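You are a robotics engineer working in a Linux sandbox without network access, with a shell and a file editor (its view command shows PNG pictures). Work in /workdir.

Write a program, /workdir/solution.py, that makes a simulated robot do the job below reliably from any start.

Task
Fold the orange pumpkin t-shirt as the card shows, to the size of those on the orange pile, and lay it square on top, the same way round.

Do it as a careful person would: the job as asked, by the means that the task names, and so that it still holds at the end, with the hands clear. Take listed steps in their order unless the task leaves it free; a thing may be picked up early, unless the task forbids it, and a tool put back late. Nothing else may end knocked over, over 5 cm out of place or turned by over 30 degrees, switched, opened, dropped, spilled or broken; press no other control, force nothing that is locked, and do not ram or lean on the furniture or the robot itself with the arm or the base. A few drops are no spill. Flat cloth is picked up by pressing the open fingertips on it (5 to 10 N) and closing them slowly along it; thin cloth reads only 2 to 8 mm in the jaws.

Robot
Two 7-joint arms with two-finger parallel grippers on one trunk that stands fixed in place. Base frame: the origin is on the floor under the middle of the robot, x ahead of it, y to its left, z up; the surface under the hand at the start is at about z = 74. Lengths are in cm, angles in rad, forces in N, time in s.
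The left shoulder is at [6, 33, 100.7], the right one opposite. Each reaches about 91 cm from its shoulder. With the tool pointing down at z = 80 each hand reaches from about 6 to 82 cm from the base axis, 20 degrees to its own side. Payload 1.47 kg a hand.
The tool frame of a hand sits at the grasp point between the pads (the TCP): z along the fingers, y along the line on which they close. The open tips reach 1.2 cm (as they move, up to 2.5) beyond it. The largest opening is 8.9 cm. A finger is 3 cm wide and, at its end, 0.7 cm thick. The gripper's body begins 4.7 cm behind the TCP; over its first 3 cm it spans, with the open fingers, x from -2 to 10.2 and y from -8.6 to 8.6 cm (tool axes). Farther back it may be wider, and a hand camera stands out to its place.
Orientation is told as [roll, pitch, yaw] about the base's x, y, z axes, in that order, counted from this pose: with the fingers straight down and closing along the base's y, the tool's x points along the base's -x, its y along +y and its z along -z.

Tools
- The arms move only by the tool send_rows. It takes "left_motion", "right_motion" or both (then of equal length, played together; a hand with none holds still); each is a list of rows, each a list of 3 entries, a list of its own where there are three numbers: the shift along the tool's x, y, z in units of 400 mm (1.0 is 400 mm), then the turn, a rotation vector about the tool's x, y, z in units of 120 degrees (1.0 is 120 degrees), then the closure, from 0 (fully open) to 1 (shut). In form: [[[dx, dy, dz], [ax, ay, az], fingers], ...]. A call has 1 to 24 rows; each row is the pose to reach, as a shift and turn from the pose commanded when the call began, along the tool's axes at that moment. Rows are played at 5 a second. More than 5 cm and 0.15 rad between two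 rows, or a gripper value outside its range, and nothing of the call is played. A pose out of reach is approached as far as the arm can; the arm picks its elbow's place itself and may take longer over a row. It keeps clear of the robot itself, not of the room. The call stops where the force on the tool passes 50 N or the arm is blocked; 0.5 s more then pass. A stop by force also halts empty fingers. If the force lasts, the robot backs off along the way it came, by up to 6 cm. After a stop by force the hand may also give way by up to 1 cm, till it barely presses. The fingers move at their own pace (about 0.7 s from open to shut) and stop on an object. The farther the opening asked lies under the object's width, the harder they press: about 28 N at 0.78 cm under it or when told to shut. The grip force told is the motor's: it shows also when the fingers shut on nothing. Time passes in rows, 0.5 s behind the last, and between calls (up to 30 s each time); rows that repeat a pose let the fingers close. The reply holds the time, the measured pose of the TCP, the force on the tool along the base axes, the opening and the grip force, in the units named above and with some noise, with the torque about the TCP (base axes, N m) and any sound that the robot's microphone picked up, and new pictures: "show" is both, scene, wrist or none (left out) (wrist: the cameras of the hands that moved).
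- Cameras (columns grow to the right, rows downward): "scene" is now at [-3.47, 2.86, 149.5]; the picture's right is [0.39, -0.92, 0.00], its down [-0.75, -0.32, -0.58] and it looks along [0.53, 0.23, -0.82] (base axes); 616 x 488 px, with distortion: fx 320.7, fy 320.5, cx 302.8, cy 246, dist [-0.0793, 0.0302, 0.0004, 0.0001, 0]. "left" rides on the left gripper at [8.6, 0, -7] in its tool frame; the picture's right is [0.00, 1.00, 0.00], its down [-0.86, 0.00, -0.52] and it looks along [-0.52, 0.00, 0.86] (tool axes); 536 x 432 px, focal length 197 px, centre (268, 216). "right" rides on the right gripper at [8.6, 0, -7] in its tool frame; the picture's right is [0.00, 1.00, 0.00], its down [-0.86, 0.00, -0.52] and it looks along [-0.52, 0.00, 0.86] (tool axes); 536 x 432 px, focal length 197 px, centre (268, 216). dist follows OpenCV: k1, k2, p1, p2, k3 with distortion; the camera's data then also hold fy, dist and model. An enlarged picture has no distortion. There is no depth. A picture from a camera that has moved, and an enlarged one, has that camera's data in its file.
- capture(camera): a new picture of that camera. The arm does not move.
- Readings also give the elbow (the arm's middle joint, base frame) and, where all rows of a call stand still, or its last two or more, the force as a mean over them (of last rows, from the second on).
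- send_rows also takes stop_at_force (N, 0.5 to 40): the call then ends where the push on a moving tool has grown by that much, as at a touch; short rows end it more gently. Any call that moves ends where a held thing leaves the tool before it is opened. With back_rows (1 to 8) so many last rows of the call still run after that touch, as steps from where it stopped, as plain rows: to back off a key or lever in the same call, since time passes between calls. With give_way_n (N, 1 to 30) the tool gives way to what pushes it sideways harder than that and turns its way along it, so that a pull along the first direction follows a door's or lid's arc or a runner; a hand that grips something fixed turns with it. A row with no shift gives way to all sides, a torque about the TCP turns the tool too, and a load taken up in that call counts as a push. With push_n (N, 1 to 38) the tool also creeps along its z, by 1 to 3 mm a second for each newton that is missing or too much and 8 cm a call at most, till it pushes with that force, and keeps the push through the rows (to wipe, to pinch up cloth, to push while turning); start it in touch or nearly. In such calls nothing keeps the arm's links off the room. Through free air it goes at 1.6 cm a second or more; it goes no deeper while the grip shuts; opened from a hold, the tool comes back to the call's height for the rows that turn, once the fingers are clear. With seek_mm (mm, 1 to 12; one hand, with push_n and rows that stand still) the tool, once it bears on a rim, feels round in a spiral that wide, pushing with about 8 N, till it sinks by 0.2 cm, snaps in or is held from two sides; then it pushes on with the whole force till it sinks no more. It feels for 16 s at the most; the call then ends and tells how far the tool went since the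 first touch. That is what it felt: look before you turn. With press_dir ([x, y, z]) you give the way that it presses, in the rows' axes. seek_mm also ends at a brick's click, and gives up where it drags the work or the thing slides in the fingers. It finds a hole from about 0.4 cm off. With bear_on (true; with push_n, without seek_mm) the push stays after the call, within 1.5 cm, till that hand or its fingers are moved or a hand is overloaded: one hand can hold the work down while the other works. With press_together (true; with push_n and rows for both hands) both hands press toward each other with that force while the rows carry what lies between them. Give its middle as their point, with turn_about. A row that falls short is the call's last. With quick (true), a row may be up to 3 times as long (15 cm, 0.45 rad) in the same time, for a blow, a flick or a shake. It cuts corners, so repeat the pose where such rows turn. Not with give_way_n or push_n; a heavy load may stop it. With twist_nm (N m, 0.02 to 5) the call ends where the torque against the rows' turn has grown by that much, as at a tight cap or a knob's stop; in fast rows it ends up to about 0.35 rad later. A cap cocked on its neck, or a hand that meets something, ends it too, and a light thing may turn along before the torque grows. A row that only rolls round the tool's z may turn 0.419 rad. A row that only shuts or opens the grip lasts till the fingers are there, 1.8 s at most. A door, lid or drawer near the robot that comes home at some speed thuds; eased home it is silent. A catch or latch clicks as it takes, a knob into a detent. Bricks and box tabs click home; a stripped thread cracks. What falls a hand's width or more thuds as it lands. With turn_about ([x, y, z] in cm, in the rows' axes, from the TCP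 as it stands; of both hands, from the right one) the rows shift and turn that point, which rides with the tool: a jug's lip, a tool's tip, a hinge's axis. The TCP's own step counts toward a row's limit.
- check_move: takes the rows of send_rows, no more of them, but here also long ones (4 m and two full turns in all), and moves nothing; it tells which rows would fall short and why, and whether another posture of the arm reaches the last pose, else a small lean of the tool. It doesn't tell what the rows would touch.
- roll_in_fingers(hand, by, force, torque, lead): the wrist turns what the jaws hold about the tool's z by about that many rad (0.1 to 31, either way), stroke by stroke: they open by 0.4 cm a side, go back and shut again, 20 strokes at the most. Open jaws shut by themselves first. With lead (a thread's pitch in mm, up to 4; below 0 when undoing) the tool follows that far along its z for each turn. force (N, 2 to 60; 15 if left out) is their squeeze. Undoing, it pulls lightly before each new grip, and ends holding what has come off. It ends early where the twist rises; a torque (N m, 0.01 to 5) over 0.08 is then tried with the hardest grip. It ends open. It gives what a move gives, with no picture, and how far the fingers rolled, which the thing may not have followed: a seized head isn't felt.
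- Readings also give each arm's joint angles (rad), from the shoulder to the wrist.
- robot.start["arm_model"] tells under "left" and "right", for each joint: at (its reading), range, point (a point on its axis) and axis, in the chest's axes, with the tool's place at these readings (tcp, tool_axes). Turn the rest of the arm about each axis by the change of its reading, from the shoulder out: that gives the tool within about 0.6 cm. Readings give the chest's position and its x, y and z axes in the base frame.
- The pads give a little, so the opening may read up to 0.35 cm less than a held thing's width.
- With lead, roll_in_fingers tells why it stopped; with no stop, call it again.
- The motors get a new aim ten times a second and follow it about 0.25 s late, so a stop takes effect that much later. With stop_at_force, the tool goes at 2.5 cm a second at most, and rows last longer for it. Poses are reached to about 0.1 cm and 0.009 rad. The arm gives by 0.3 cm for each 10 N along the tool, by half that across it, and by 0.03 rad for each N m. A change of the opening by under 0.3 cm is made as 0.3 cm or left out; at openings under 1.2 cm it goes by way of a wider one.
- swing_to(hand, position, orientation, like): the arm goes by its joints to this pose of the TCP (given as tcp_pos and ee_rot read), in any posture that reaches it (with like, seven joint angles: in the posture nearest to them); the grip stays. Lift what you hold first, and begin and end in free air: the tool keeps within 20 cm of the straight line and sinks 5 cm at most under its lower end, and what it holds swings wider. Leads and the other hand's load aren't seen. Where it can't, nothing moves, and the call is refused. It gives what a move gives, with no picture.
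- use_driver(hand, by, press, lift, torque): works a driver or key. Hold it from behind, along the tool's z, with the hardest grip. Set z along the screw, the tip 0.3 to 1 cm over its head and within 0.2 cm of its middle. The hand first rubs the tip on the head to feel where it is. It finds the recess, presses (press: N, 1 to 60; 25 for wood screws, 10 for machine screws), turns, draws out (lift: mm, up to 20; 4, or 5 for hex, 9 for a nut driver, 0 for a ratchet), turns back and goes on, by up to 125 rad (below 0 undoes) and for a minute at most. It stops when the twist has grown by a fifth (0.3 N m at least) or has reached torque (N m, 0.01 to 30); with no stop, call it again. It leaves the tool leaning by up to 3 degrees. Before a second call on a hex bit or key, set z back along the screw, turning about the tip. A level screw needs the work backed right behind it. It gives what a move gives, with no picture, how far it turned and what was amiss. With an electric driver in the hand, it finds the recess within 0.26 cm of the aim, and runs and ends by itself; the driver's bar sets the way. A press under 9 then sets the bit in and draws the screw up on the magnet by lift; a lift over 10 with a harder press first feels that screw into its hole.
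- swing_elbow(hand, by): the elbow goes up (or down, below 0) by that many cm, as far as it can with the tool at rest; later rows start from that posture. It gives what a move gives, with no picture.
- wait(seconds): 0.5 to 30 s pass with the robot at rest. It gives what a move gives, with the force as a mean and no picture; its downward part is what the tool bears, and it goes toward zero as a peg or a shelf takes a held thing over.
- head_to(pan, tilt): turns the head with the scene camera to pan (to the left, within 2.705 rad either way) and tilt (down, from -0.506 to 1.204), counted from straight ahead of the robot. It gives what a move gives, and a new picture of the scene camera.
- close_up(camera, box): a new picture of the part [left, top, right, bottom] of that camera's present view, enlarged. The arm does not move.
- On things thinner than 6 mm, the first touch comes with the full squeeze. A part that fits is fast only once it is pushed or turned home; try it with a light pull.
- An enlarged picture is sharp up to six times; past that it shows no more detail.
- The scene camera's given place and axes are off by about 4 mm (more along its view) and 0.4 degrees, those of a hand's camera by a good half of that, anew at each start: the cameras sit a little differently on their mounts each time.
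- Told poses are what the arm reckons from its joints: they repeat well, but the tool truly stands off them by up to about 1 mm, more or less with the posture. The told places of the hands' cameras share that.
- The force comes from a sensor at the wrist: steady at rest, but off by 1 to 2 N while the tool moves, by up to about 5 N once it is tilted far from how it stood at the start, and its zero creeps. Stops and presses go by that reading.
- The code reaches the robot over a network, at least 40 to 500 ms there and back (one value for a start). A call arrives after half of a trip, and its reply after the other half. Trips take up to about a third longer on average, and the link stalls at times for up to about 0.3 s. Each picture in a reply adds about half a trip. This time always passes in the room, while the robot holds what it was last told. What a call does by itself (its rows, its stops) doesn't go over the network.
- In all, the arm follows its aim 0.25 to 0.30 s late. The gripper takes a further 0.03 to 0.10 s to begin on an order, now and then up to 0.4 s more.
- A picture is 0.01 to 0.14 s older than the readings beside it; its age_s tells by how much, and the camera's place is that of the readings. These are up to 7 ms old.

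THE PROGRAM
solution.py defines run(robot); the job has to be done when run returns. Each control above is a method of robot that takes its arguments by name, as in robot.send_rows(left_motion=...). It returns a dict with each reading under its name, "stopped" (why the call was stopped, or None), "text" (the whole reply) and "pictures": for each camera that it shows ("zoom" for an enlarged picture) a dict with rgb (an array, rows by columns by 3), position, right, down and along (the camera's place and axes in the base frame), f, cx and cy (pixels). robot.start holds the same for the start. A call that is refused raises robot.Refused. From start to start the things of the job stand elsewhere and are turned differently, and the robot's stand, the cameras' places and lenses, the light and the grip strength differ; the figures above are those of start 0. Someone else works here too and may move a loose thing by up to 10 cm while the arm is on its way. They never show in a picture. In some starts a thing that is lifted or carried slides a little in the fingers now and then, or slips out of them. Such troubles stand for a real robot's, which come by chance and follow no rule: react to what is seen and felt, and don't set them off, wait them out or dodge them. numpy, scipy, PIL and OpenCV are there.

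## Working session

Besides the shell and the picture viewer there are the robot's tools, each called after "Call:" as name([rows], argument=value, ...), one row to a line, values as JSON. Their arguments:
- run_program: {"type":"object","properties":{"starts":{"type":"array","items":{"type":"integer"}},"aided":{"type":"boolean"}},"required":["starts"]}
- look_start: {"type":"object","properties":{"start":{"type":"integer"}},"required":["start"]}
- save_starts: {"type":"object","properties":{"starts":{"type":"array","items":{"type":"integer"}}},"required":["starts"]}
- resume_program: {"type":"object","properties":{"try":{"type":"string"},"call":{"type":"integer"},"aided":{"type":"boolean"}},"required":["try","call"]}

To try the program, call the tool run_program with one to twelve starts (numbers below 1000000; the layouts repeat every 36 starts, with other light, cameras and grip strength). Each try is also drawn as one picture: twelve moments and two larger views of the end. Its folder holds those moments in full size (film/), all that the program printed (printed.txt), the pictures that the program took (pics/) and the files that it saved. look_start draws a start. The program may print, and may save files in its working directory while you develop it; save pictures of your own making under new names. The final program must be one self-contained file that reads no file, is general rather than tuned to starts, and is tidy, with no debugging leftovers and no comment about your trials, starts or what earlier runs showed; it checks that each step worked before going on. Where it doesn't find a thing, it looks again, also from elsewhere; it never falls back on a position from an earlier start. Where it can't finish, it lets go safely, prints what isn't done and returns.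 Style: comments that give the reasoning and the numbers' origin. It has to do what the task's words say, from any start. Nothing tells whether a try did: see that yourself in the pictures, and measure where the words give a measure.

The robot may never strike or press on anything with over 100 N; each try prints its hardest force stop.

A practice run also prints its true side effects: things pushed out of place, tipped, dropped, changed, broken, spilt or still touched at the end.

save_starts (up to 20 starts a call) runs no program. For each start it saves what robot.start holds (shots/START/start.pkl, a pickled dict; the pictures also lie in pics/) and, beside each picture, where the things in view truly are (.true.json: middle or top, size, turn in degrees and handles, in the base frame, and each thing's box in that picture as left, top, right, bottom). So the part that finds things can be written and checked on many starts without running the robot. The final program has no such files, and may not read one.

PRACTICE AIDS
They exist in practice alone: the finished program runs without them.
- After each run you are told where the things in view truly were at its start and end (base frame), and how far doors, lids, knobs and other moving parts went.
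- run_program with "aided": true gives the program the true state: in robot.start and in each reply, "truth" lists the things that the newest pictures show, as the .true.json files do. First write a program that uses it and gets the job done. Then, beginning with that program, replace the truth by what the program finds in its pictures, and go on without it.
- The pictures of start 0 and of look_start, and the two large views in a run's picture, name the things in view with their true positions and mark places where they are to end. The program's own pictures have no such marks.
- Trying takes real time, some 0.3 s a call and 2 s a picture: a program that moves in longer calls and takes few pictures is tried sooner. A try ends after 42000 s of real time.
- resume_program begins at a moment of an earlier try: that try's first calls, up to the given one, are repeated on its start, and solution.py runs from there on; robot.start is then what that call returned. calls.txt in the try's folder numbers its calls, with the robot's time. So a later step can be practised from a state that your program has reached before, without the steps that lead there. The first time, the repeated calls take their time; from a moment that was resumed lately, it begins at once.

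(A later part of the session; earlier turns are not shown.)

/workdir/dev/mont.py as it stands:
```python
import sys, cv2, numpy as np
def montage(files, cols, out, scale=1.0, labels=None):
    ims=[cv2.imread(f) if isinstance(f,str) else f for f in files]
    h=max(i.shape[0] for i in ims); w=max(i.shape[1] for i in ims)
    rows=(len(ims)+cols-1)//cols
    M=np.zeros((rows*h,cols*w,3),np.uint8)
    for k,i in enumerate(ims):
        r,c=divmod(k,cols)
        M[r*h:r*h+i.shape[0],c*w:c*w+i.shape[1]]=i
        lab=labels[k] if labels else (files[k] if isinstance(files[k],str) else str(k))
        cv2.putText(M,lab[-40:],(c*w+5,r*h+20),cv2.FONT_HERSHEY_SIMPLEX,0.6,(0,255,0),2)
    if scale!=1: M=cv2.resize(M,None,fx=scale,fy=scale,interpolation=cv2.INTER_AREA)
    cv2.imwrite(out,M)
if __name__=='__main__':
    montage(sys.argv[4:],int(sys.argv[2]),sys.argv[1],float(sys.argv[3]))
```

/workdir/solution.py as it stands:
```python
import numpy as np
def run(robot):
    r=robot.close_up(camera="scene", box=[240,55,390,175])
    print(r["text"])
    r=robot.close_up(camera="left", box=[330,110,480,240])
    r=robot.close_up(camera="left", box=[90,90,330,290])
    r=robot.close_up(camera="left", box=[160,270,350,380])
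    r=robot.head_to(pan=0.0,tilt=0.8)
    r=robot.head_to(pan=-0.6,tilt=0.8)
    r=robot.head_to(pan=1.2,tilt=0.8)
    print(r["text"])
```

Call:
run_program(starts=[0], aided=true)

```text
start 0: the program ran to its end; ended at 6 s after 7 calls; force stops 0; side effects: none; picture: runs/002_start0/film.png
truly, at the start (base frame, cm): orange pumpkin t-shirt middle [53.3, 29.8, 74.2], its own corners (two of the hem, then the upper outer ends) [[32.2, 44.1, 74.2], [33.4, 14.0, 74.2], [64.2, 7.2, 74.3], [62.5, 53.2, 74.3]], the middle of its top edge [71.3, 30.5, 74.2], 100% lying open; fudge bar middle [44.5, -12.5, 75.1], turned -4.0 degrees; folded pumpkin t-shirt middle [45.6, 66.3, 77.0], turned -87.0 degrees; folded pumpkin t-shirt middle [45.2, 65.6, 75.0], turned -90.0 degrees; orange treat box left inner wall middle [45.0, -24.2, 74.1], turned to 0.0 degrees (shut 90.0, open 0.0)
truly, at the end (base frame, cm): orange pumpkin t-shirt middle [53.3, 29.8, 74.2], its own corners (two of the hem, then the upper outer ends) [[32.2, 44.1, 74.2], [33.4, 14.0, 74.2], [64.2, 7.2, 74.3], [62.5, 53.2, 74.3]], the middle of its top edge [71.3, 30.5, 74.2], 100% lying open; fudge bar middle [44.5, -12.5, 75.1], turned -4.0 degrees; folded pumpkin t-shirt middle [45.6, 66.3, 77.0], turned -87.0 degrees; folded pumpkin t-shirt middle [45.2, 65.6, 75.0], turned -90.0 degrees; orange treat box left inner wall middle [45.0, -24.2, 74.1], turned to 0.0 degrees (shut 90.0, open 0.0)
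truly, parts that move: orange treat box left inner wall turns from 90 (shut) to 0 (open) degrees: 0 at the start, 0 to 0 on the way, 0 at the end
3.87 times; it has an f, cx and cy of its own
clock: 6.2
left_tcp_pos: [39.71, 41.65, 104.35]
left_ee_rot: [0.0, 0.0, 0.0]
left_force: [0.0, 0.0, -0.2]
left_moment: [-0.01, 0.0, 0.0]
left_finger_gap: 8.89
left_grip_force: 0.0
left_joint angles: [-1.159, -0.621, 0.689, 2.232, 0.384, 1.426, 2.515]
left_elbow: [3.51, 19.09, 126.88]
right_tcp_pos: [38.98, 3.84, 106.76]
right_ee_rot: [0.0, 0.0, 0.0]
right_force: [0.0, 0.0, -0.1]
right_moment: [0.0, 0.0, 0.0]
right_finger_gap: 8.89
right_grip_force: 0.1
right_joint angles: [0.77, 0.052, 0.073, 1.693, -0.003, 1.398, -2.297]
right_elbow: [10.6, -28.01, 129.71]
chest position: [0.01, -0.01, 100.7]
chest axes: [[1.0, 0.0, 0.0], [0.0, 1.0, 0.0], [0.0, 0.0, 1.0]]
head pan, tilt: [1.199, 0.798]
```

```bash
cd /workdir && ls -R runs/002_start0 | head -60; cat runs/002_start0/calls.txt
```

```text
runs/002_start0:
calls.txt
film
film.png
pics
printed.txt
solution.py

runs/002_start0/film:
00_0s.png
01_0s.png
02_2s.png
03_2s.png
04_2s.png
05_4s.png
06_4s.png
07_6s.png
08_6s.png
09_6s.png
10_6s.png
11_6s.png

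runs/002_start0/pics:
000_left.json
000_left.png
000_right.json
000_right.png
000_scene.json
000_scene.png
001_zoom.json
001_zoom.png
002_zoom.json
002_zoom.png
003_zoom.json
003_zoom.png
004_zoom.json
004_zoom.png
005_scene.json
005_scene.png
006_scene.json
006_scene.png
007_scene.json
007_scene.png
1 0.1 s close_up
2 0.3 s close_up
3 0.5 s close_up
4 0.7 s close_up
5 2.1 s head_to
6 3.8 s head_to
7 6.2 s head_to
```

View /workdir/runs/002_start0/film.png

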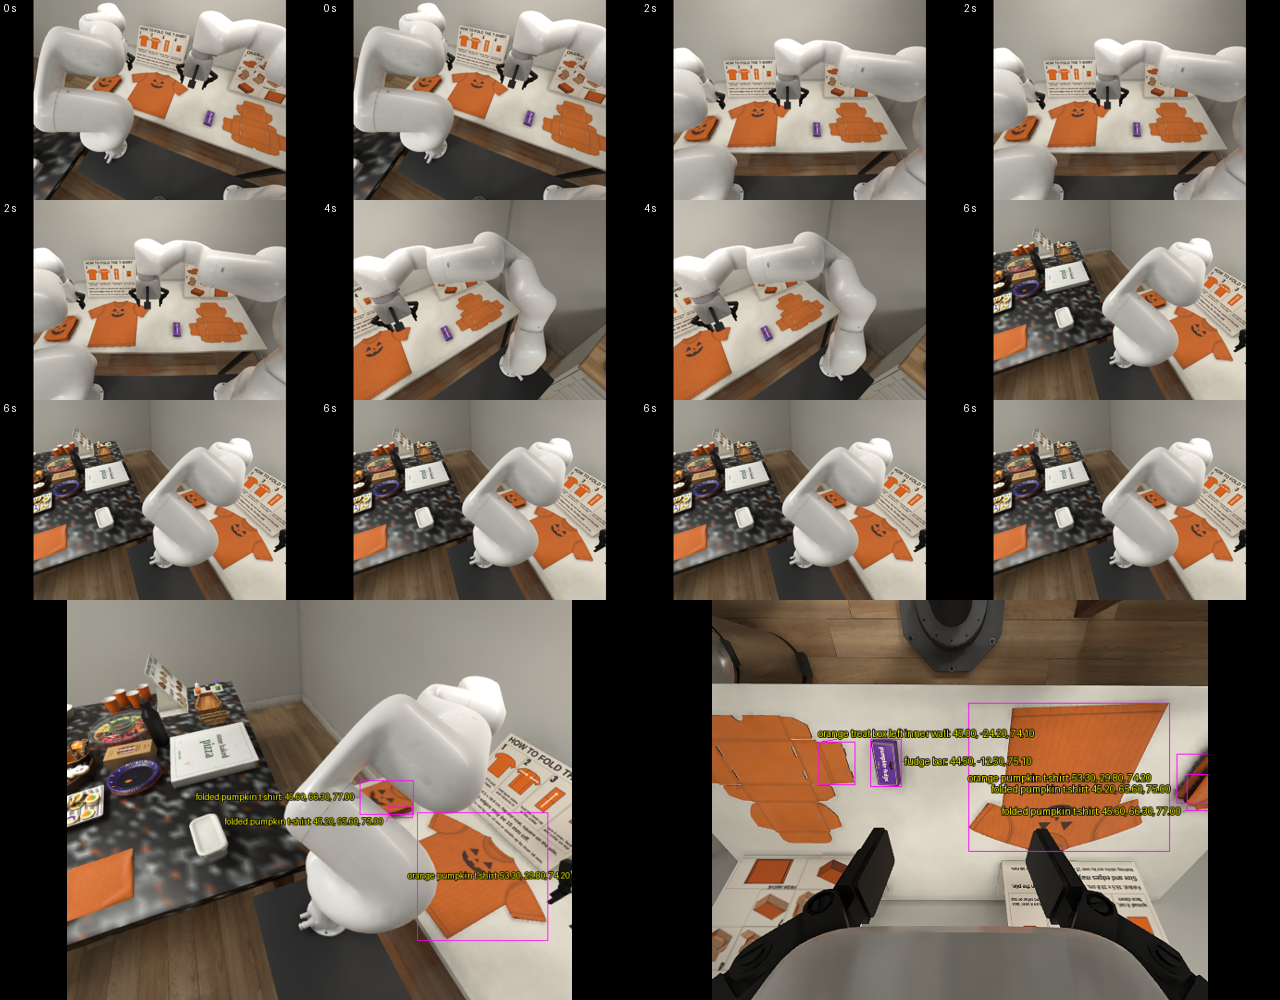

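```bash
cd /workdir && python3 dev/mont.py /tmp/a.png 2 1.3 runs/002_start0/pics/00[1-4]_zoom.png; cat runs/002_start0/pics/00[12]_zoom.json
```

```text
{"position": [-3.47, 2.86, 149.5], "right": [0.3909, -0.9204, 0.0], "down": [-0.7511, -0.3189, -0.578], "along": [0.5321, 0.2259, -0.816], "f": 1242.7, "cx": 258.9, "cy": 763.9, "age_s": 0.036}{"position": [31.13, 41.61, 111.33], "right": [0.0007, 1.0, -0.0006], "down": [0.8561, -0.0004, 0.5168], "along": [0.5168, -0.0009, -0.8561], "f": 655.4, "cx": -187.3, "cy": 352.2, "age_s": 0.027}
```

View /tmp/a.png

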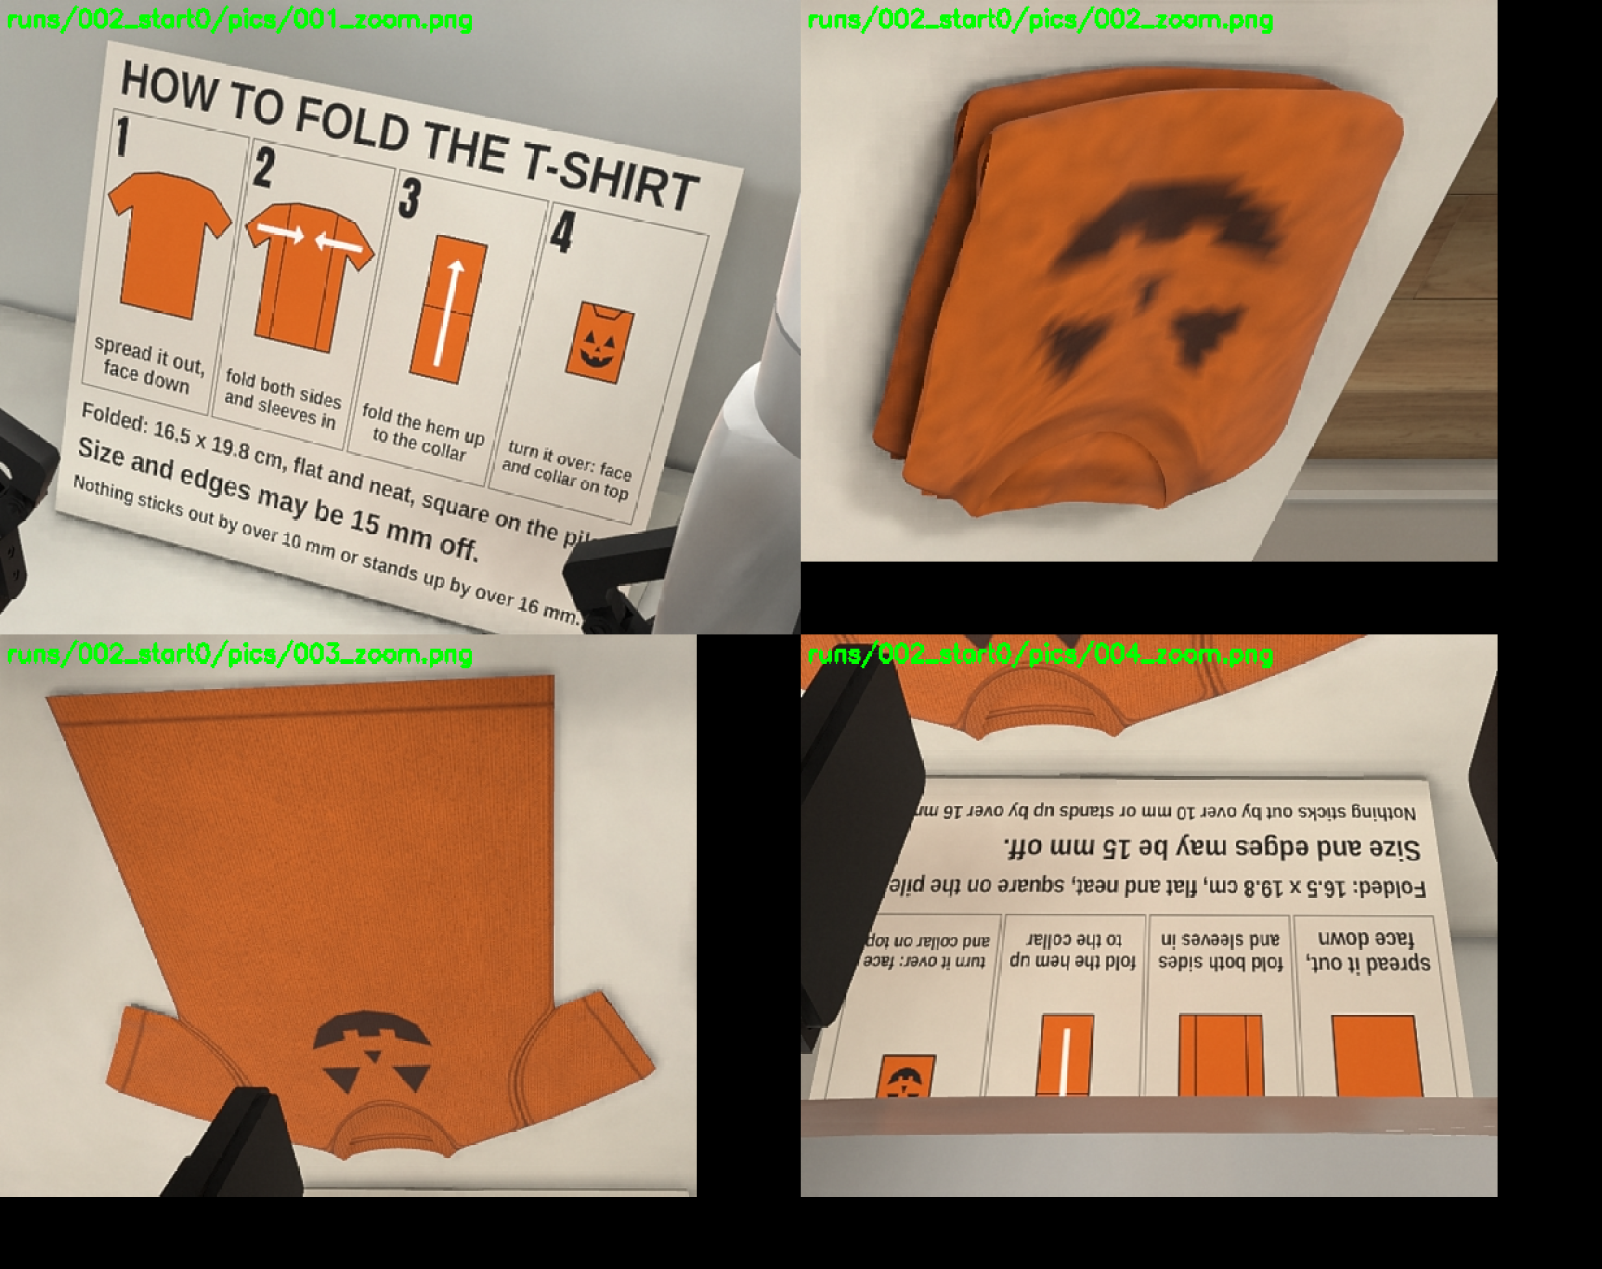

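```bash
cd /workdir && which gcc g++ cc clang; python3 -c "import numba" ; python3 -c "import matplotlib; print('mpl')"; python3 --version; cat > dev/geo.py <<'E'
import numpy as np, cv2, json
def load(path):
    c=json.load(open(path.replace('.png','.json')))
    c={k:(np.array(v,float) if isinstance(v,list) else v) for k,v in c.items()}
    c['rgb']=cv2.imread(path)[:,:,::-1].copy()
    return c
def project(c,P):
    d=np.asarray(P,float)-c['position']
    z=d@c['along']; zz=np.maximum(z,1e-3)
    x=d@c['right']/zz; y=d@c['down']/zz
    if 'dist' in c:
        k1,k2,p1,p2,k3=c['dist']; r2=x*x+y*y
        s=1+k1*r2+k2*r2**2+k3*r2**3
        x,y=x*s+2*p1*x*y+p2*(r2+2*x*x), y*s+p1*(r2+2*y*y)+2*p2*x*y
    return np.stack([c['cx']+c['f']*x,c['cy']+c.get('fy',c['f'])*y],-1)
def ortho(c,z=74.2,x0=15,x1=100,y0=-25,y1=95,s=8,grid=True):
    xs=x1-(np.arange(int((x1-x0)*s))+.5)/s; ys=y1-(np.arange(int((y1-y0)*s))+.5)/s
    X,Y=np.meshgrid(xs,ys,indexing='ij')
    uv=project(c,np.stack([X,Y,np.full_like(X,z)],-1)).astype(np.float32)-0.5
    im=cv2.remap(c['rgb'][:,:,::-1],uv[...,0],uv[...,1],cv2.INTER_LINEAR).copy()
    if grid:
        o=im.copy()
        for x in range(int(np.ceil(x0/10))*10,int(x1),10):
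            r=int((x1-x)*s); cv2.line(o,(0,r),(im.shape[1],r),(255,0,0),1)
        for y in range(int(np.ceil(y0/10))*10,int(y1),10):
            r=int((y1-y)*s); cv2.line(o,(r,0),(r,im.shape[0]),(255,0,0),1)
        im=cv2.addWeighted(im,.7,o,.3,0)
        for x in range(int(np.ceil(x0/10))*10,int(x1),10):
            cv2.putText(im,str(x),(2,int((x1-x)*s)),0,.45,(0,200,0),1)
        for y in range(int(np.ceil(y0/10))*10,int(y1),10):
            cv2.putText(im,str(y),(int((y1-y)*s),im.shape[0]-4),0,.45,(0,200,0),1)
    return im
E
cd dev; python3 - <<'E'
from geo import *; from mont import montage
ims=[];labs=[]
for s in (0,8):
  for c in ('scene','left','right'):
    ims.append(ortho(load(f'../shots/{s}/pics/000_{c}.png'),s=5,z=74)); labs.append(f'{s} {c}')
for s in (19,17,5):
    ims.append(ortho(load(f'../shots/{s}/pics/000_left.png'),s=5,z=74)); labs.append(f'{s} left')
montage(ims,3,'/tmp/a.png',labels=labs)
E
```

```text
Python 3.13.15which: no gcc in (/usr/local/sbin:/usr/local/bin:/usr/sbin:/usr/bin:/sbin:/bin)
which: no g++ in (/usr/local/sbin:/usr/local/bin:/usr/sbin:/usr/bin:/sbin:/bin)
which: no cc in (/usr/local/sbin:/usr/local/bin:/usr/sbin:/usr/bin:/sbin:/bin)
which: no clang in (/usr/local/sbin:/usr/local/bin:/usr/sbin:/usr/bin:/sbin:/bin)
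Traceback (most recent call last):
  File "<string>", line 1, in <module>
    import numba
ModuleNotFoundError: No module named 'numba'
Traceback (most recent call last):
  File "<string>", line 1, in <module>
    import matplotlib; print('mpl')
    ^^^^^^^^^^^^^^^^^
ModuleNotFoundError: No module named 'matplotlib'
```

View /tmp/a.png

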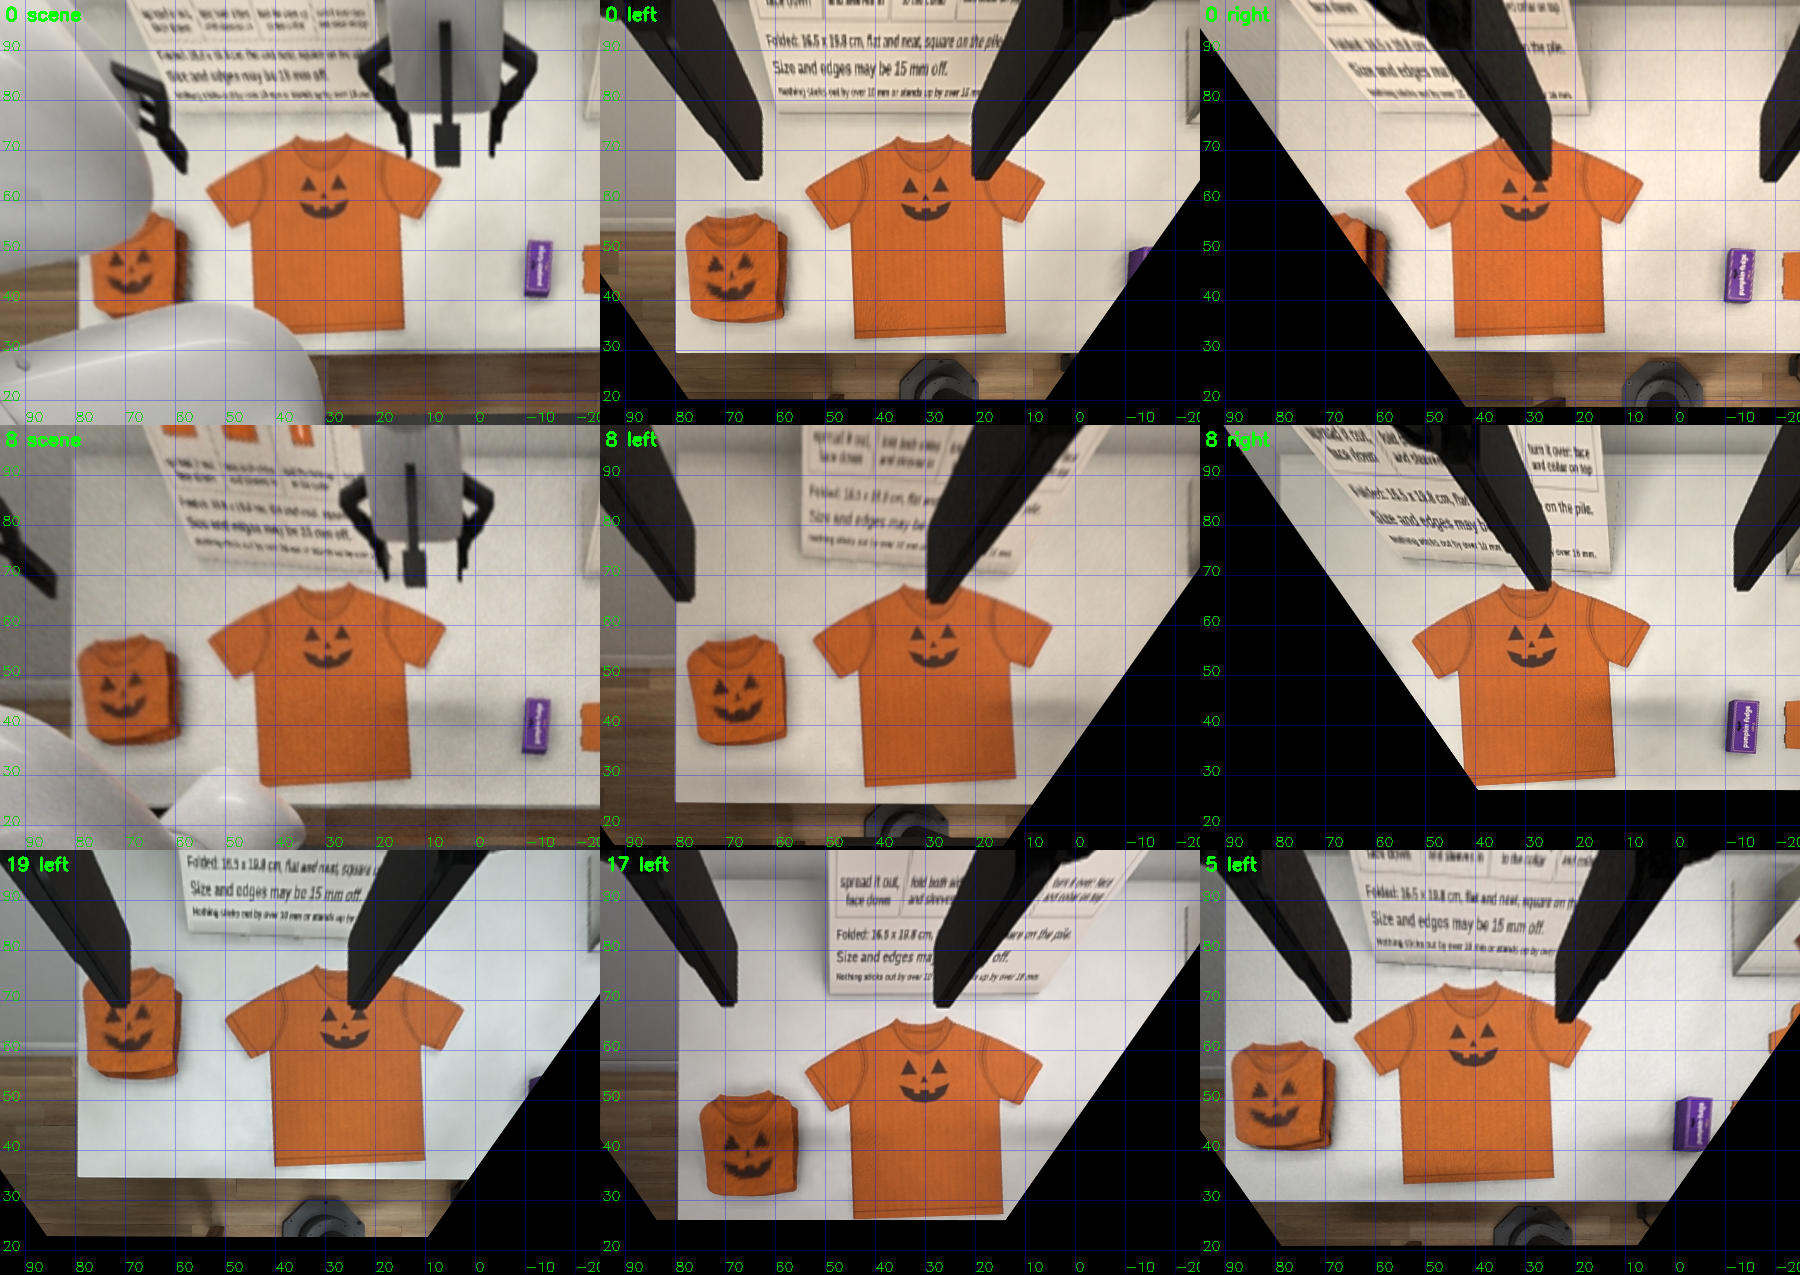

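```bash
cd /workdir && cat > dev/lib.py <<'E'
import time
import numpy as np
import cv2
from scipy.spatial.transform import Rotation as Rot

HANDS = ("left", "right")
R0 = np.diag([-1.0, 1.0, -1.0])
OPEN = 8.9
Z = np.array([0, 0, 1.0])

def unit(v):
    v = np.asarray(v, float)
    return v / np.linalg.norm(v)

def v3(p, z=0.0):
    return np.array([p[0], p[1], z], float)

def down(cam, lean=None, angle=0.0):
    """tool down, camera toward cam; then the fingers are pointed toward lean by angle (deg)"""
    x = unit(v3(cam)); z = -Z
    R = np.stack([x, np.cross(z, x), z], 1)
    if lean is not None and angle:
        R = tilt(R, lean, angle)
    return R

def tilt(R, lean, angle):
    return Rot.from_rotvec(np.cross(-Z, unit(v3(lean))) * np.radians(angle)).as_matrix() @ R

def rotz(a):
    return Rot.from_rotvec([0, 0, a]).as_matrix()

def project(c, P):
    d = np.asarray(P, float) - c['position']
    z = np.maximum(d @ c['along'], 1e-3)
    x = d @ c['right'] / z; y = d @ c['down'] / z
    if 'dist' in c:
        k1, k2, p1, p2, k3 = c['dist']; r2 = x * x + y * y
        s = 1 + k1 * r2 + k2 * r2 ** 2 + k3 * r2 ** 3
        x, y = x * s + 2 * p1 * x * y + p2 * (r2 + 2 * x * x), y * s + p1 * (r2 + 2 * y * y) + 2 * p2 * x * y
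    return np.stack([c['cx'] + c['f'] * x, c['cy'] + c.get('fy', c['f']) * y], -1)

class Bot:
    def __init__(s, robot):
        s.robot = robot
        s.r = robot.start
        s.cmd = {}
        s.gap = {}
        s.t0 = time.time()
        s.scene = robot.start.get("pictures", {}).get("scene")
        for h in HANDS:
            s.sync(h)
            g = s.r[h + "_finger_gap"]
            s.gap[h] = 0.0 if s.r[h + "_grip_force"] > 10 else g

    def pose(s, h):
        return np.array(s.r[h + "_tcp_pos"], float), Rot.from_euler("xyz", s.r[h + "_ee_rot"]).as_matrix() @ R0

    def sync(s, h):
        s.cmd[h] = s.pose(h)

    def say(s, tag):
        r = s.r
        print(f"[{tag}] t={r['clock']} wall={time.time()-s.t0:.0f} stop={r['stopped']}")
        for h in HANDS:
            print("   ", h, r[h + "_tcp_pos"], "cmd", np.round(s.cmd[h][0], 2), "F", r[h + "_force"], "gap", r[h + "_finger_gap"], r[h + "_grip_force"], "q", r[h + "_joint angles"])
        extra = [l for l in r["text"].split("\n") if l and not l.startswith(("left_", "right_", "chest", "head", "clock", "truth"))]
        if extra: print("    TEXT", " | ".join(extra)[:600])

    def truth(s):
        for t in s.r.get("truth") or []:
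            if t["name"].startswith("orange pumpkin"):
                return t

    def rows(s, paths, **kw):
        """paths: hand -> list of (p, R, gap), one for each row"""
        n = len(next(iter(paths.values())))
        for i in range(0, n, 24):
            args = {}
            for h, path in paths.items():
                p0, Rc = s.cmd[h]
                args[h + "_motion"] = [[(Rc.T @ (p - p0) / 40).tolist(), (Rot.from_matrix(Rc.T @ R).as_rotvec() / np.radians(120)).tolist(), float(np.clip(1 - g / OPEN, 0, 1))] for p, R, g in path[i:i + 24]]
            s.r = s.robot.send_rows(**args, **kw)
            for h, path in paths.items():
                p, R, g = path[i:i + 24][-1]
                s.cmd[h] = (np.array(p, float), R); s.gap[h] = g
                if s.r["stopped"] or "push_n" in kw or np.linalg.norm(s.pose(h)[0] - p) > 0.8:
                    if not kw: s.say("off " + h)
                    s.sync(h)
            if s.r["stopped"]:
                return False
        return True

    def go(s, speed=15.0, turn=0.12, least=1, kw=None, **ways):
        """ways: hand -> waypoint or list of waypoints (p, R, gap); None keeps"""
        ways = {h: (w if isinstance(w, list) else [w]) for h, w in ways.items()}
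        last = {h: (*s.cmd[h], s.gap[h]) for h in ways}
        paths = {h: [] for h in ways}
        for k in range(len(next(iter(ways.values())))):
            nxt = {h: tuple(b if b is not None else a for a, b in zip(last[h], ways[h][k])) for h in ways}
            rv = {h: Rot.from_matrix(last[h][1].T @ nxt[h][1]).as_rotvec() for h in ways}
            n = max([least] + [int(np.ceil(max(np.linalg.norm(np.array(nxt[h][0]) - last[h][0]) / (speed * .2), np.linalg.norm(rv[h]) / turn) - 1e-6)) for h in ways])
            for h in ways:
                a, b = last[h], nxt[h]
                for t in np.arange(1, n + 1) / n:
                    paths[h].append((np.array(a[0]) + t * (np.array(b[0]) - a[0]), a[1] @ Rot.from_rotvec(t * rv[h]).as_matrix(), a[2] + t * (b[2] - a[2])))
            last = nxt
        return s.rows(paths, **(kw or {}))

    def spin(s, h, a):
        p, R = s.cmd[h]
        while abs(a) > 1e-6:
            b = np.clip(a, -2.8, 2.8); a -= b
            n = int(np.ceil(abs(b) / .4))
            s.rows({h: [(p, rotz(b * (i + 1) / n) @ R, s.gap[h]) for i in range(n)]})
            p, R = s.cmd[h]

    def zoom(s, P, size=30, cam="scene", tag=""):
        if cam == "scene":
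            if s.scene is None:
                s.scene = s.robot.capture(camera="scene")["pictures"]["scene"]
            c = s.scene; W, H = 616, 488
        else:
            p, R = s.pose(cam); W, H = 536, 432
            c = dict(position=p + R @ [8.6, 0, -7], right=R @ [0, 1, 0], down=R @ [-.856, 0, -.517], along=R @ [-.517, 0, .856], f=197.2, cx=268, cy=216)
        u, v = project(c, P)
        r = c['f'] * size / 2 / ((np.array(P) - c['position']) @ c['along'])
        box = [int(max(0, u - r * W / H)), int(max(0, v - r)), int(min(W, u + r * W / H)), int(min(H, v + r))]
        try:
            s.r = s.robot.close_up(camera=cam, box=box)
        except s.robot.Refused as e:
            print("zoom refused", e); return
        t = s.truth()
        if t: print("    truth", tag, {k: v for k, v in t.items() if k not in ("name", "box", "corners")})

    def snap(s, cam, tag=""):
        s.r = s.robot.capture(camera=cam)
        t = s.truth()
        if t: print("    truth", tag, {k: v for k, v in t.items() if k not in ("name", "box", "corners")})
        return s.r["pictures"][cam]
E
cat > dev/e1.py <<'E'

def run(robot):
    b = Bot(robot)
    print(type(robot.start["truth"]))
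    t = b.truth()
    c = np.array(t["own_corners"])
    v = unit(v3(c[0] - c[1])); u = np.cross(v, Z)
    b.spin("left", -np.pi / 2); b.spin("right", -1.5 * np.pi)
    b.say("spun")
    RL, RR = down(v), down(-v)
    for g in (8.9, 6, 4, 2, 0):
        b.go(right=([38, 2, 78], RR, g), least=4)
        b.go(right=([38, 2, 74], RR, g), speed=1.0, kw=dict(stop_at_force=3))
        b.say(f"touch {g}")
        b.go(right=([38, 2, 78], RR, g))
    pl = c[0] - 2.2 * v + 2.8 * u; pr = c[1] + 2.2 * v + 2.8 * u
    b.go(left=[(v3(pl, 84), RL, 4), (v3(pl, 77.5), RL, 4)], right=[(v3(pr, 84), RR, 4), (v3(pr, 77.5), RR, 4)])
    b.say("above")
    b.go(left=(None, None, 4), right=(None, None, 4), least=10, kw=dict(push_n=7))
    b.say("pressed")
    b.zoom(v3(pl, 75), 12, "left")
    b.go(left=(None, None, 0), right=(None, None, 0), least=10, kw=dict(push_n=7))
    b.say("closed")
    b.zoom(v3(pl, 75), 12, "left")
    b.go(left=(v3(pl + 2 * u, 84), None, 0), right=(v3(pr + 2 * u, 84), None, 0), speed=8)
    b.say("lifted")
    b.zoom(v3(pl + 2 * u, 82), 12, "left")
    b.zoom([45, 29, 78], 50)
E
cat dev/lib.py dev/e1.py > solution.py
```

```text
(no output)
```

Call:
run_program(starts=[0], aided=true)

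```text
start 0: the program ran to its end; ended at 50 s after 26 calls; force stops 0; side effects: costume tee is still touched; picture: runs/003_start0/film.png
truly, at the start (base frame, cm): orange pumpkin t-shirt middle [53.3, 29.8, 74.2], its own corners (two of the hem, then the upper outer ends) [[32.2, 44.1, 74.2], [33.4, 14.0, 74.2], [64.2, 7.2, 74.3], [62.5, 53.2, 74.3]], the middle of its top edge [71.3, 30.5, 74.2], 100% lying open; fudge bar middle [44.5, -12.5, 75.1], turned -4.0 degrees; folded pumpkin t-shirt middle [45.6, 66.3, 77.0], turned -87.0 degrees; folded pumpkin t-shirt middle [45.2, 65.6, 75.0], turned -90.0 degrees; orange treat box left inner wall middle [45.0, -24.2, 74.1], turned to 0.0 degrees (shut 90.0, open 0.0)
truly, at the end (base frame, cm): orange pumpkin t-shirt middle [52.0, 29.8, 75.7], its own corners (two of the hem, then the upper outer ends) [[35.8, 44.3, 80.9], [37.4, 14.2, 80.0], [62.5, 7.2, 74.3], [60.7, 53.2, 74.3]], the middle of its top edge [69.4, 30.5, 74.2], 93% lying open; folded pumpkin t-shirt middle [45.2, 65.6, 75.0], turned -90.0 degrees; folded pumpkin t-shirt middle [45.6, 66.3, 77.0], turned -87.0 degrees; fudge bar middle [44.5, -12.5, 75.1], turned -4.0 degrees; orange treat box left inner wall middle [45.0, -24.2, 74.1], turned to 0.0 degrees (shut 90.0, open 0.0); orange treat box left wall top middle [45.0, -26.9, 74.1], turned to 0.0 degrees (shut 90.0, open 0.0)
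truly, parts that move: orange treat box left inner wall turns from 90 (shut) to 0 (open) degrees: 0 at the start, 0 to 0 on the way, 0 at the end; orange treat box left wall top turns from 90 (shut) to 0 (open) degrees: 0 at the start, 0 to 0 on the way, 0 at the end; orange treat box left front ear turns from 90 (shut) to 0 (open) degrees: -0 at the start, -0 to -0 on the way, -0 at the end; orange treat box left outer wall turns from 90 (shut) to 0 (open) degrees: -0 at the start, -0 to -0 on the way, -0 at the end; orange treat box left back ear turns from 90 (shut) to 0 (open) degrees: 0 at the start, 0 to 0 on the way, 0 at the end; orange treat box left lid wing turns from 90 (shut) to 0 (open) degrees: 0 at the start, 0 to 0 on the way, 0 at the end; orange treat box front wall turns from 90 (shut) to 0 (open) degrees: 0 at the start, 0 to 0 on the way, 0 at the end
q [-0.826, -0.129, 0.564, 2.836, 0.171, 0.421, 1.189]
    right [36.1, 16.37, 77.44] cmd [36.11 16.31 77.5 ] F [0.4, -0.4, -0.1] gap 4.0 0.2 q [1.011, 0.611, 0.016, 1.772, -0.014, 0.763, 2.566]
    TEXT left joints allow a turn about the tool's z of: [4.363, -2.618] | right joints allow a turn about the tool's z of: [1.047, -6.283]
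[pressed] t=39.1 wall=56 stop=None
    left [35.21, 42.02, 76.71] cmd [35.21 42.02 76.71] F [-1.4, 0.0, 8.1] gap 3.72 1.4 q [-0.843, -0.084, 0.571, 2.833, 0.117, 0.382, 1.229]
    right [36.14, 16.45, 76.67] cmd [36.14 16.45 76.67] F [-0.7, -1.6, 7.7] gap 4.0 0.5 q [1.009, 0.628, 0.016, 1.772, -0.012, 0.744, 2.564]
    TEXT left joints allow a turn about the tool's z of: [4.363, -2.618] | right joints allow a turn about the tool's z of: [1.047, -6.283]
    truth  {'centre': [53.3, 29.8, 74.2], 'top_z': 74.8, 'own_corners': [[32.5, 44.2, 74.1], [33.4, 14.1, 74.1], [64.2, 7.2, 74.3], [62.5, 53.2, 74.2]], 'lies_open': 1.0, 'neck': [71.3, 30.5, 74.2]}
[closed] t=47.8 wall=147 stop=None
    left [35.28, 42.01, 76.72] cmd [35.28 42.01 76.72] F [-0.7, -0.3, 7.0] gap 0.44 8.2 q [-0.838, -0.086, 0.569, 2.833, 0.122, 0.382, 1.227]
    right [36.07, 16.54, 76.75] cmd [36.07 16.54 76.75] F [-0.7, -0.1, 7.0] gap 0.48 7.4 q [1.005, 0.627, 0.019, 1.772, -0.007, 0.744, 2.555]
    TEXT left joints allow a turn about the tool's z of: [4.363, -2.618] | right joints allow a turn about the tool's z of: [1.047, -6.283]
    truth  {'centre': [51.9, 29.9, 74.3], 'top_z': 76.1, 'own_corners': [[34.1, 44.2, 74.1], [35.0, 14.5, 74.1], [62.6, 7.2, 74.2], [61.0, 53.2, 74.2]], 'lies_open': 1.0, 'neck': [69.7, 30.5, 74.2]}
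[lifted] t=49.6 wall=165 stop=None
    left [36.92, 42.06, 83.74] cmd [37.08 42.09 84.  ] F [-0.3, -0.3, -0.3] gap 0.44 8.0 q [-0.771, -0.307, 0.513, 2.733, 0.236, 0.691, 1.15]
    right [38.11, 16.2, 83.6] cmd [38.11 16.39 84.  ] F [0.2, 0.4, -0.1] gap 0.48 7.0 q [0.983, 0.536, 0.01, 1.696, 0.0, 0.915, 2.522]
    TEXT left joints allow a turn about the tool's z of: [4.538, -2.443] | right joints allow a turn about the tool's z of: [1.047, -6.109]
    truth  {'centre': [52.1, 29.8, 75.7], 'top_z': 82.7, 'own_corners': [[35.8, 44.3, 81.0], [37.5, 14.2, 80.0], [62.5, 7.2, 74.3], [60.7, 53.2, 74.3]], 'lies_open': 0.93, 'neck': [69.4, 30.5, 74.2]}
    truth  {'centre': [52.1, 29.8, 75.7], 'top_z': 82.7, 'own_corners': [[35.8, 44.3, 81.0], [37.4, 14.2, 80.0], [62.5, 7.2, 74.3], [60.7, 53.2, 74.3]], 'lies_open': 0.93, 'neck': [69.4, 30.5, 74.2]}
```

```bash
cd /workdir; ls runs; cat $(ls -d runs/* | tail -1)/printed.txt
```

```text
002_start0
003_start0
<class 'list'>
[spun] t=5.3 wall=3 stop=None
    left [39.7, 41.65, 104.34] cmd [ 39.71  41.65 104.35] F [-0.1, 0.0, -0.1] gap 8.89 0.0 q [-0.799, -0.504, 0.436, 2.246, 0.209, 1.363, 1.117]
    right [38.96, 3.85, 106.76] cmd [ 38.98   3.84 106.76] F [0.1, -0.3, -0.1] gap 8.89 0.0 q [0.792, 0.049, 0.051, 1.695, -0.002, 1.395, 2.416]
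    TEXT right joints allow a turn about the tool's z of: [0.524, -5.411]
[touch 8.9] t=11.8 wall=7 stop=stopped in row 16 (right hand): the force on the tool changed by as much as was asked; the commanded pose now lies on the row's line, as far along as the tool got
    left [39.7, 41.65, 104.34] cmd [ 39.71  41.65 104.35] F [0.0, 0.3, -0.1] gap 8.89 0.1 q [-0.799, -0.504, 0.436, 2.246, 0.209, 1.363, 1.117]
    right [38.04, 2.01, 75.24] cmd [38.04  2.01 75.24] F [0.0, -0.2, 0.5] gap 8.89 0.0 q [0.846, 0.393, -0.017, 2.227, 0.016, 0.52, 2.353]
    TEXT right joints allow a turn about the tool's z of: [1.396, -6.109] | stopped in row 16 (right hand): the force on the tool changed by as much as was asked; the commanded pose now lies on the row's line, as far along as the tool got
[touch 6] t=17.2 wall=10 stop=stopped in row 11 (right hand): the force on the tool changed by as much as was asked; the commanded pose now lies on the row's line, as far along as the tool got
    left [39.7, 41.64, 104.34] cmd [ 39.71  41.65 104.35] F [-0.3, 0.2, -0.2] gap 8.89 0.1 q [-0.799, -0.504, 0.436, 2.246, 0.209, 1.363, 1.117]
    right [37.99, 2.04, 76.14] cmd [37.99  2.04 76.14] F [0.2, 0.1, 0.7] gap 5.96 0.1 q [0.848, 0.368, -0.017, 2.231, 0.014, 0.541, 2.346]
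    TEXT right joints allow a turn about the tool's z of: [1.396, -6.109] | stopped in row 11 (right hand): the force on the tool changed by as much as was asked; the commanded pose now lies on the row's line, as far along as the tool got
[touch 4] t=22.2 wall=13 stop=stopped in row 10 (right hand): the force on the tool changed by as much as was asked; the commanded pose now lies on the row's line, as far along as the tool got
    left [39.7, 41.65, 104.34] cmd [ 39.71  41.65 104.35] F [-0.3, 0.1, 0.0] gap 8.89 0.1 q [-0.799, -0.504, 0.436, 2.246, 0.209, 1.363, 1.117]
    right [38.03, 2.02, 76.43] cmd [38.03  2.02 76.43] F [-0.1, -0.3, 0.5] gap 4.05 0.1 q [0.855, 0.363, -0.023, 2.227, 0.003, 0.553, 2.358]
    TEXT right joints allow a turn about the tool's z of: [1.396, -6.109] | stopped in row 10 (right hand): the force on the tool changed by as much as was asked; the commanded pose now lies on the row's line, as far along as the tool got
[touch 2] t=27.9 wall=17 stop=stopped in row 9 (right hand): the force on the tool changed by as much as was asked; the commanded pose now lies on the row's line, as far along as the tool got
    left [39.7, 41.65, 104.34] cmd [ 39.71  41.65 104.35] F [-0.2, 0.0, 0.1] gap 8.89 0.0 q [-0.799, -0.504, 0.436, 2.246, 0.209, 1.363, 1.117]
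    right [37.97, 1.95, 76.56] cmd [37.97  1.95 76.56] F [0.2, 0.2, 0.1] gap 2.05 0.1 q [0.85, 0.356, -0.021, 2.234, 0.016, 0.55, 2.353]
    TEXT right joints allow a turn about the tool's z of: [1.396, -6.109] | stopped in row 9 (right hand): the force on the tool changed by as much as was asked; the commanded pose now lies on the row's line, as far along as the tool got
[touch 0] t=33.0 wall=20 stop=stopped in row 10 (right hand): the force on the tool changed by as much as was asked; the commanded pose now lies on the row's line, as far along as the tool got
    left [39.7, 41.65, 104.34] cmd [ 39.71  41.65 104.35] F [-0.5, 0.1, -0.1] gap 8.89 0.0 q [-0.799, -0.504, 0.436, 2.246, 0.209, 1.363, 1.117]
    right [38.04, 1.96, 76.47] cmd [38.04  1.96 76.47] F [0.1, -0.2, 0.5] gap 0.0 22.4 q [0.848, 0.36, -0.019, 2.231, 0.016, 0.548, 2.344]
    TEXT right joints allow a turn about the tool's z of: [1.396, -6.109] | stopped in row 10 (right hand): the force on the tool changed by as much as was asked; the commanded pose now lies on the row's line, as far along as the tool got
[above] t=36.5 wall=25 stop=None
    left [35.05, 42.0, 77.49] cmd [35.09 42.01 77.5 ] F [0.1, 0.3, 0.0] gap 4.05 0.1 q [-0.826, -0.129, 0.564, 2.836, 0.171, 0.421, 1.189]
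    right [36.1, 16.37, 77.44] cmd [36.11 16.31 77.5 ] F [0.4, -0.4, -0.1] gap 4.0 0.2 q [1.011, 0.611, 0.016, 1.772, -0.014, 0.763, 2.566]
    TEXT left joints allow a turn about the tool's z of: [4.363, -2.618] | right joints allow a turn about the tool's z of: [1.047, -6.283]
[pressed] t=39.1 wall=56 stop=None
    left [35.21, 42.02, 76.71] cmd [35.21 42.02 76.71] F [-1.4, 0.0, 8.1] gap 3.72 1.4 q [-0.843, -0.084, 0.571, 2.833, 0.117, 0.382, 1.229]
    right [36.14, 16.45, 76.67] cmd [36.14 16.45 76.67] F [-0.7, -1.6, 7.7] gap 4.0 0.5 q [1.009, 0.628, 0.016, 1.772, -0.012, 0.744, 2.564]
    TEXT left joints allow a turn about the tool's z of: [4.363, -2.618] | right joints allow a turn about the tool's z of: [1.047, -6.283]
    truth  {'centre': [53.3, 29.8, 74.2], 'top_z': 74.8, 'own_corners': [[32.5, 44.2, 74.1], [33.4, 14.1, 74.1], [64.2, 7.2, 74.3], [62.5, 53.2, 74.2]], 'lies_open': 1.0, 'neck': [71.3, 30.5, 74.2]}
[closed] t=47.8 wall=147 stop=None
    left [35.28, 42.01, 76.72] cmd [35.28 42.01 76.72] F [-0.7, -0.3, 7.0] gap 0.44 8.2 q [-0.838, -0.086, 0.569, 2.833, 0.122, 0.382, 1.227]
    right [36.07, 16.54, 76.75] cmd [36.07 16.54 76.75] F [-0.7, -0.1, 7.0] gap 0.48 7.4 q [1.005, 0.627, 0.019, 1.772, -0.007, 0.744, 2.555]
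    TEXT left joints allow a turn about the tool's z of: [4.363, -2.618] | right joints allow a turn about the tool's z of: [1.047, -6.283]
    truth  {'centre': [51.9, 29.9, 74.3], 'top_z': 76.1, 'own_corners': [[34.1, 44.2, 74.1], [35.0, 14.5, 74.1], [62.6, 7.2, 74.2], [61.0, 53.2, 74.2]], 'lies_open': 1.0, 'neck': [69.7, 30.5, 74.2]}
[lifted] t=49.6 wall=165 stop=None
    left [36.92, 42.06, 83.74] cmd [37.08 42.09 84.  ] F [-0.3, -0.3, -0.3] gap 0.44 8.0 q [-0.771, -0.307, 0.513, 2.733, 0.236, 0.691, 1.15]
    right [38.11, 16.2, 83.6] cmd [38.11 16.39 84.  ] F [0.2, 0.4, -0.1] gap 0.48 7.0 q [0.983, 0.536, 0.01, 1.696, 0.0, 0.915, 2.522]
    TEXT left joints allow a turn about the tool's z of: [4.538, -2.443] | right joints allow a turn about the tool's z of: [1.047, -6.109]
    truth  {'centre': [52.1, 29.8, 75.7], 'top_z': 82.7, 'own_corners': [[35.8, 44.3, 81.0], [37.5, 14.2, 80.0], [62.5, 7.2, 74.3], [60.7, 53.2, 74.3]], 'lies_open': 0.93, 'neck': [69.4, 30.5, 74.2]}
    truth  {'centre': [52.1, 29.8, 75.7], 'top_z': 82.7, 'own_corners': [[35.8, 44.3, 81.0], [37.4, 14.2, 80.0], [62.5, 7.2, 74.3], [60.7, 53.2, 74.3]], 'lies_open': 0.93, 'neck': [69.4, 30.5, 74.2]}
```

```bash
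cd /workdir; cat > dev/last.sh <<'E'
#!/bin/bash
# montage of a run's own pictures: last.sh [run] [cols] [scale]
R=${1:-$(ls -d /workdir/runs/* | tail -1)}
python3 /workdir/dev/mont.py /tmp/a.png ${2:-3} ${3:-1} $(ls $R/pics/*.png | grep -v '/000_')
E
chmod +x dev/last.sh; dev/last.sh "" 2 1.2; cat runs/003_start0/calls.txt | tail -12
```

```text
15 28.8 s send_rows
16 30.4 s send_rows
17 33.0 s send_rows
18 33.8 s send_rows
19 36.5 s send_rows
20 39.1 s send_rows
21 39.2 s close_up
22 47.8 s send_rows
23 47.9 s close_up
24 49.6 s send_rows
25 49.7 s close_up
26 49.9 s close_up
```

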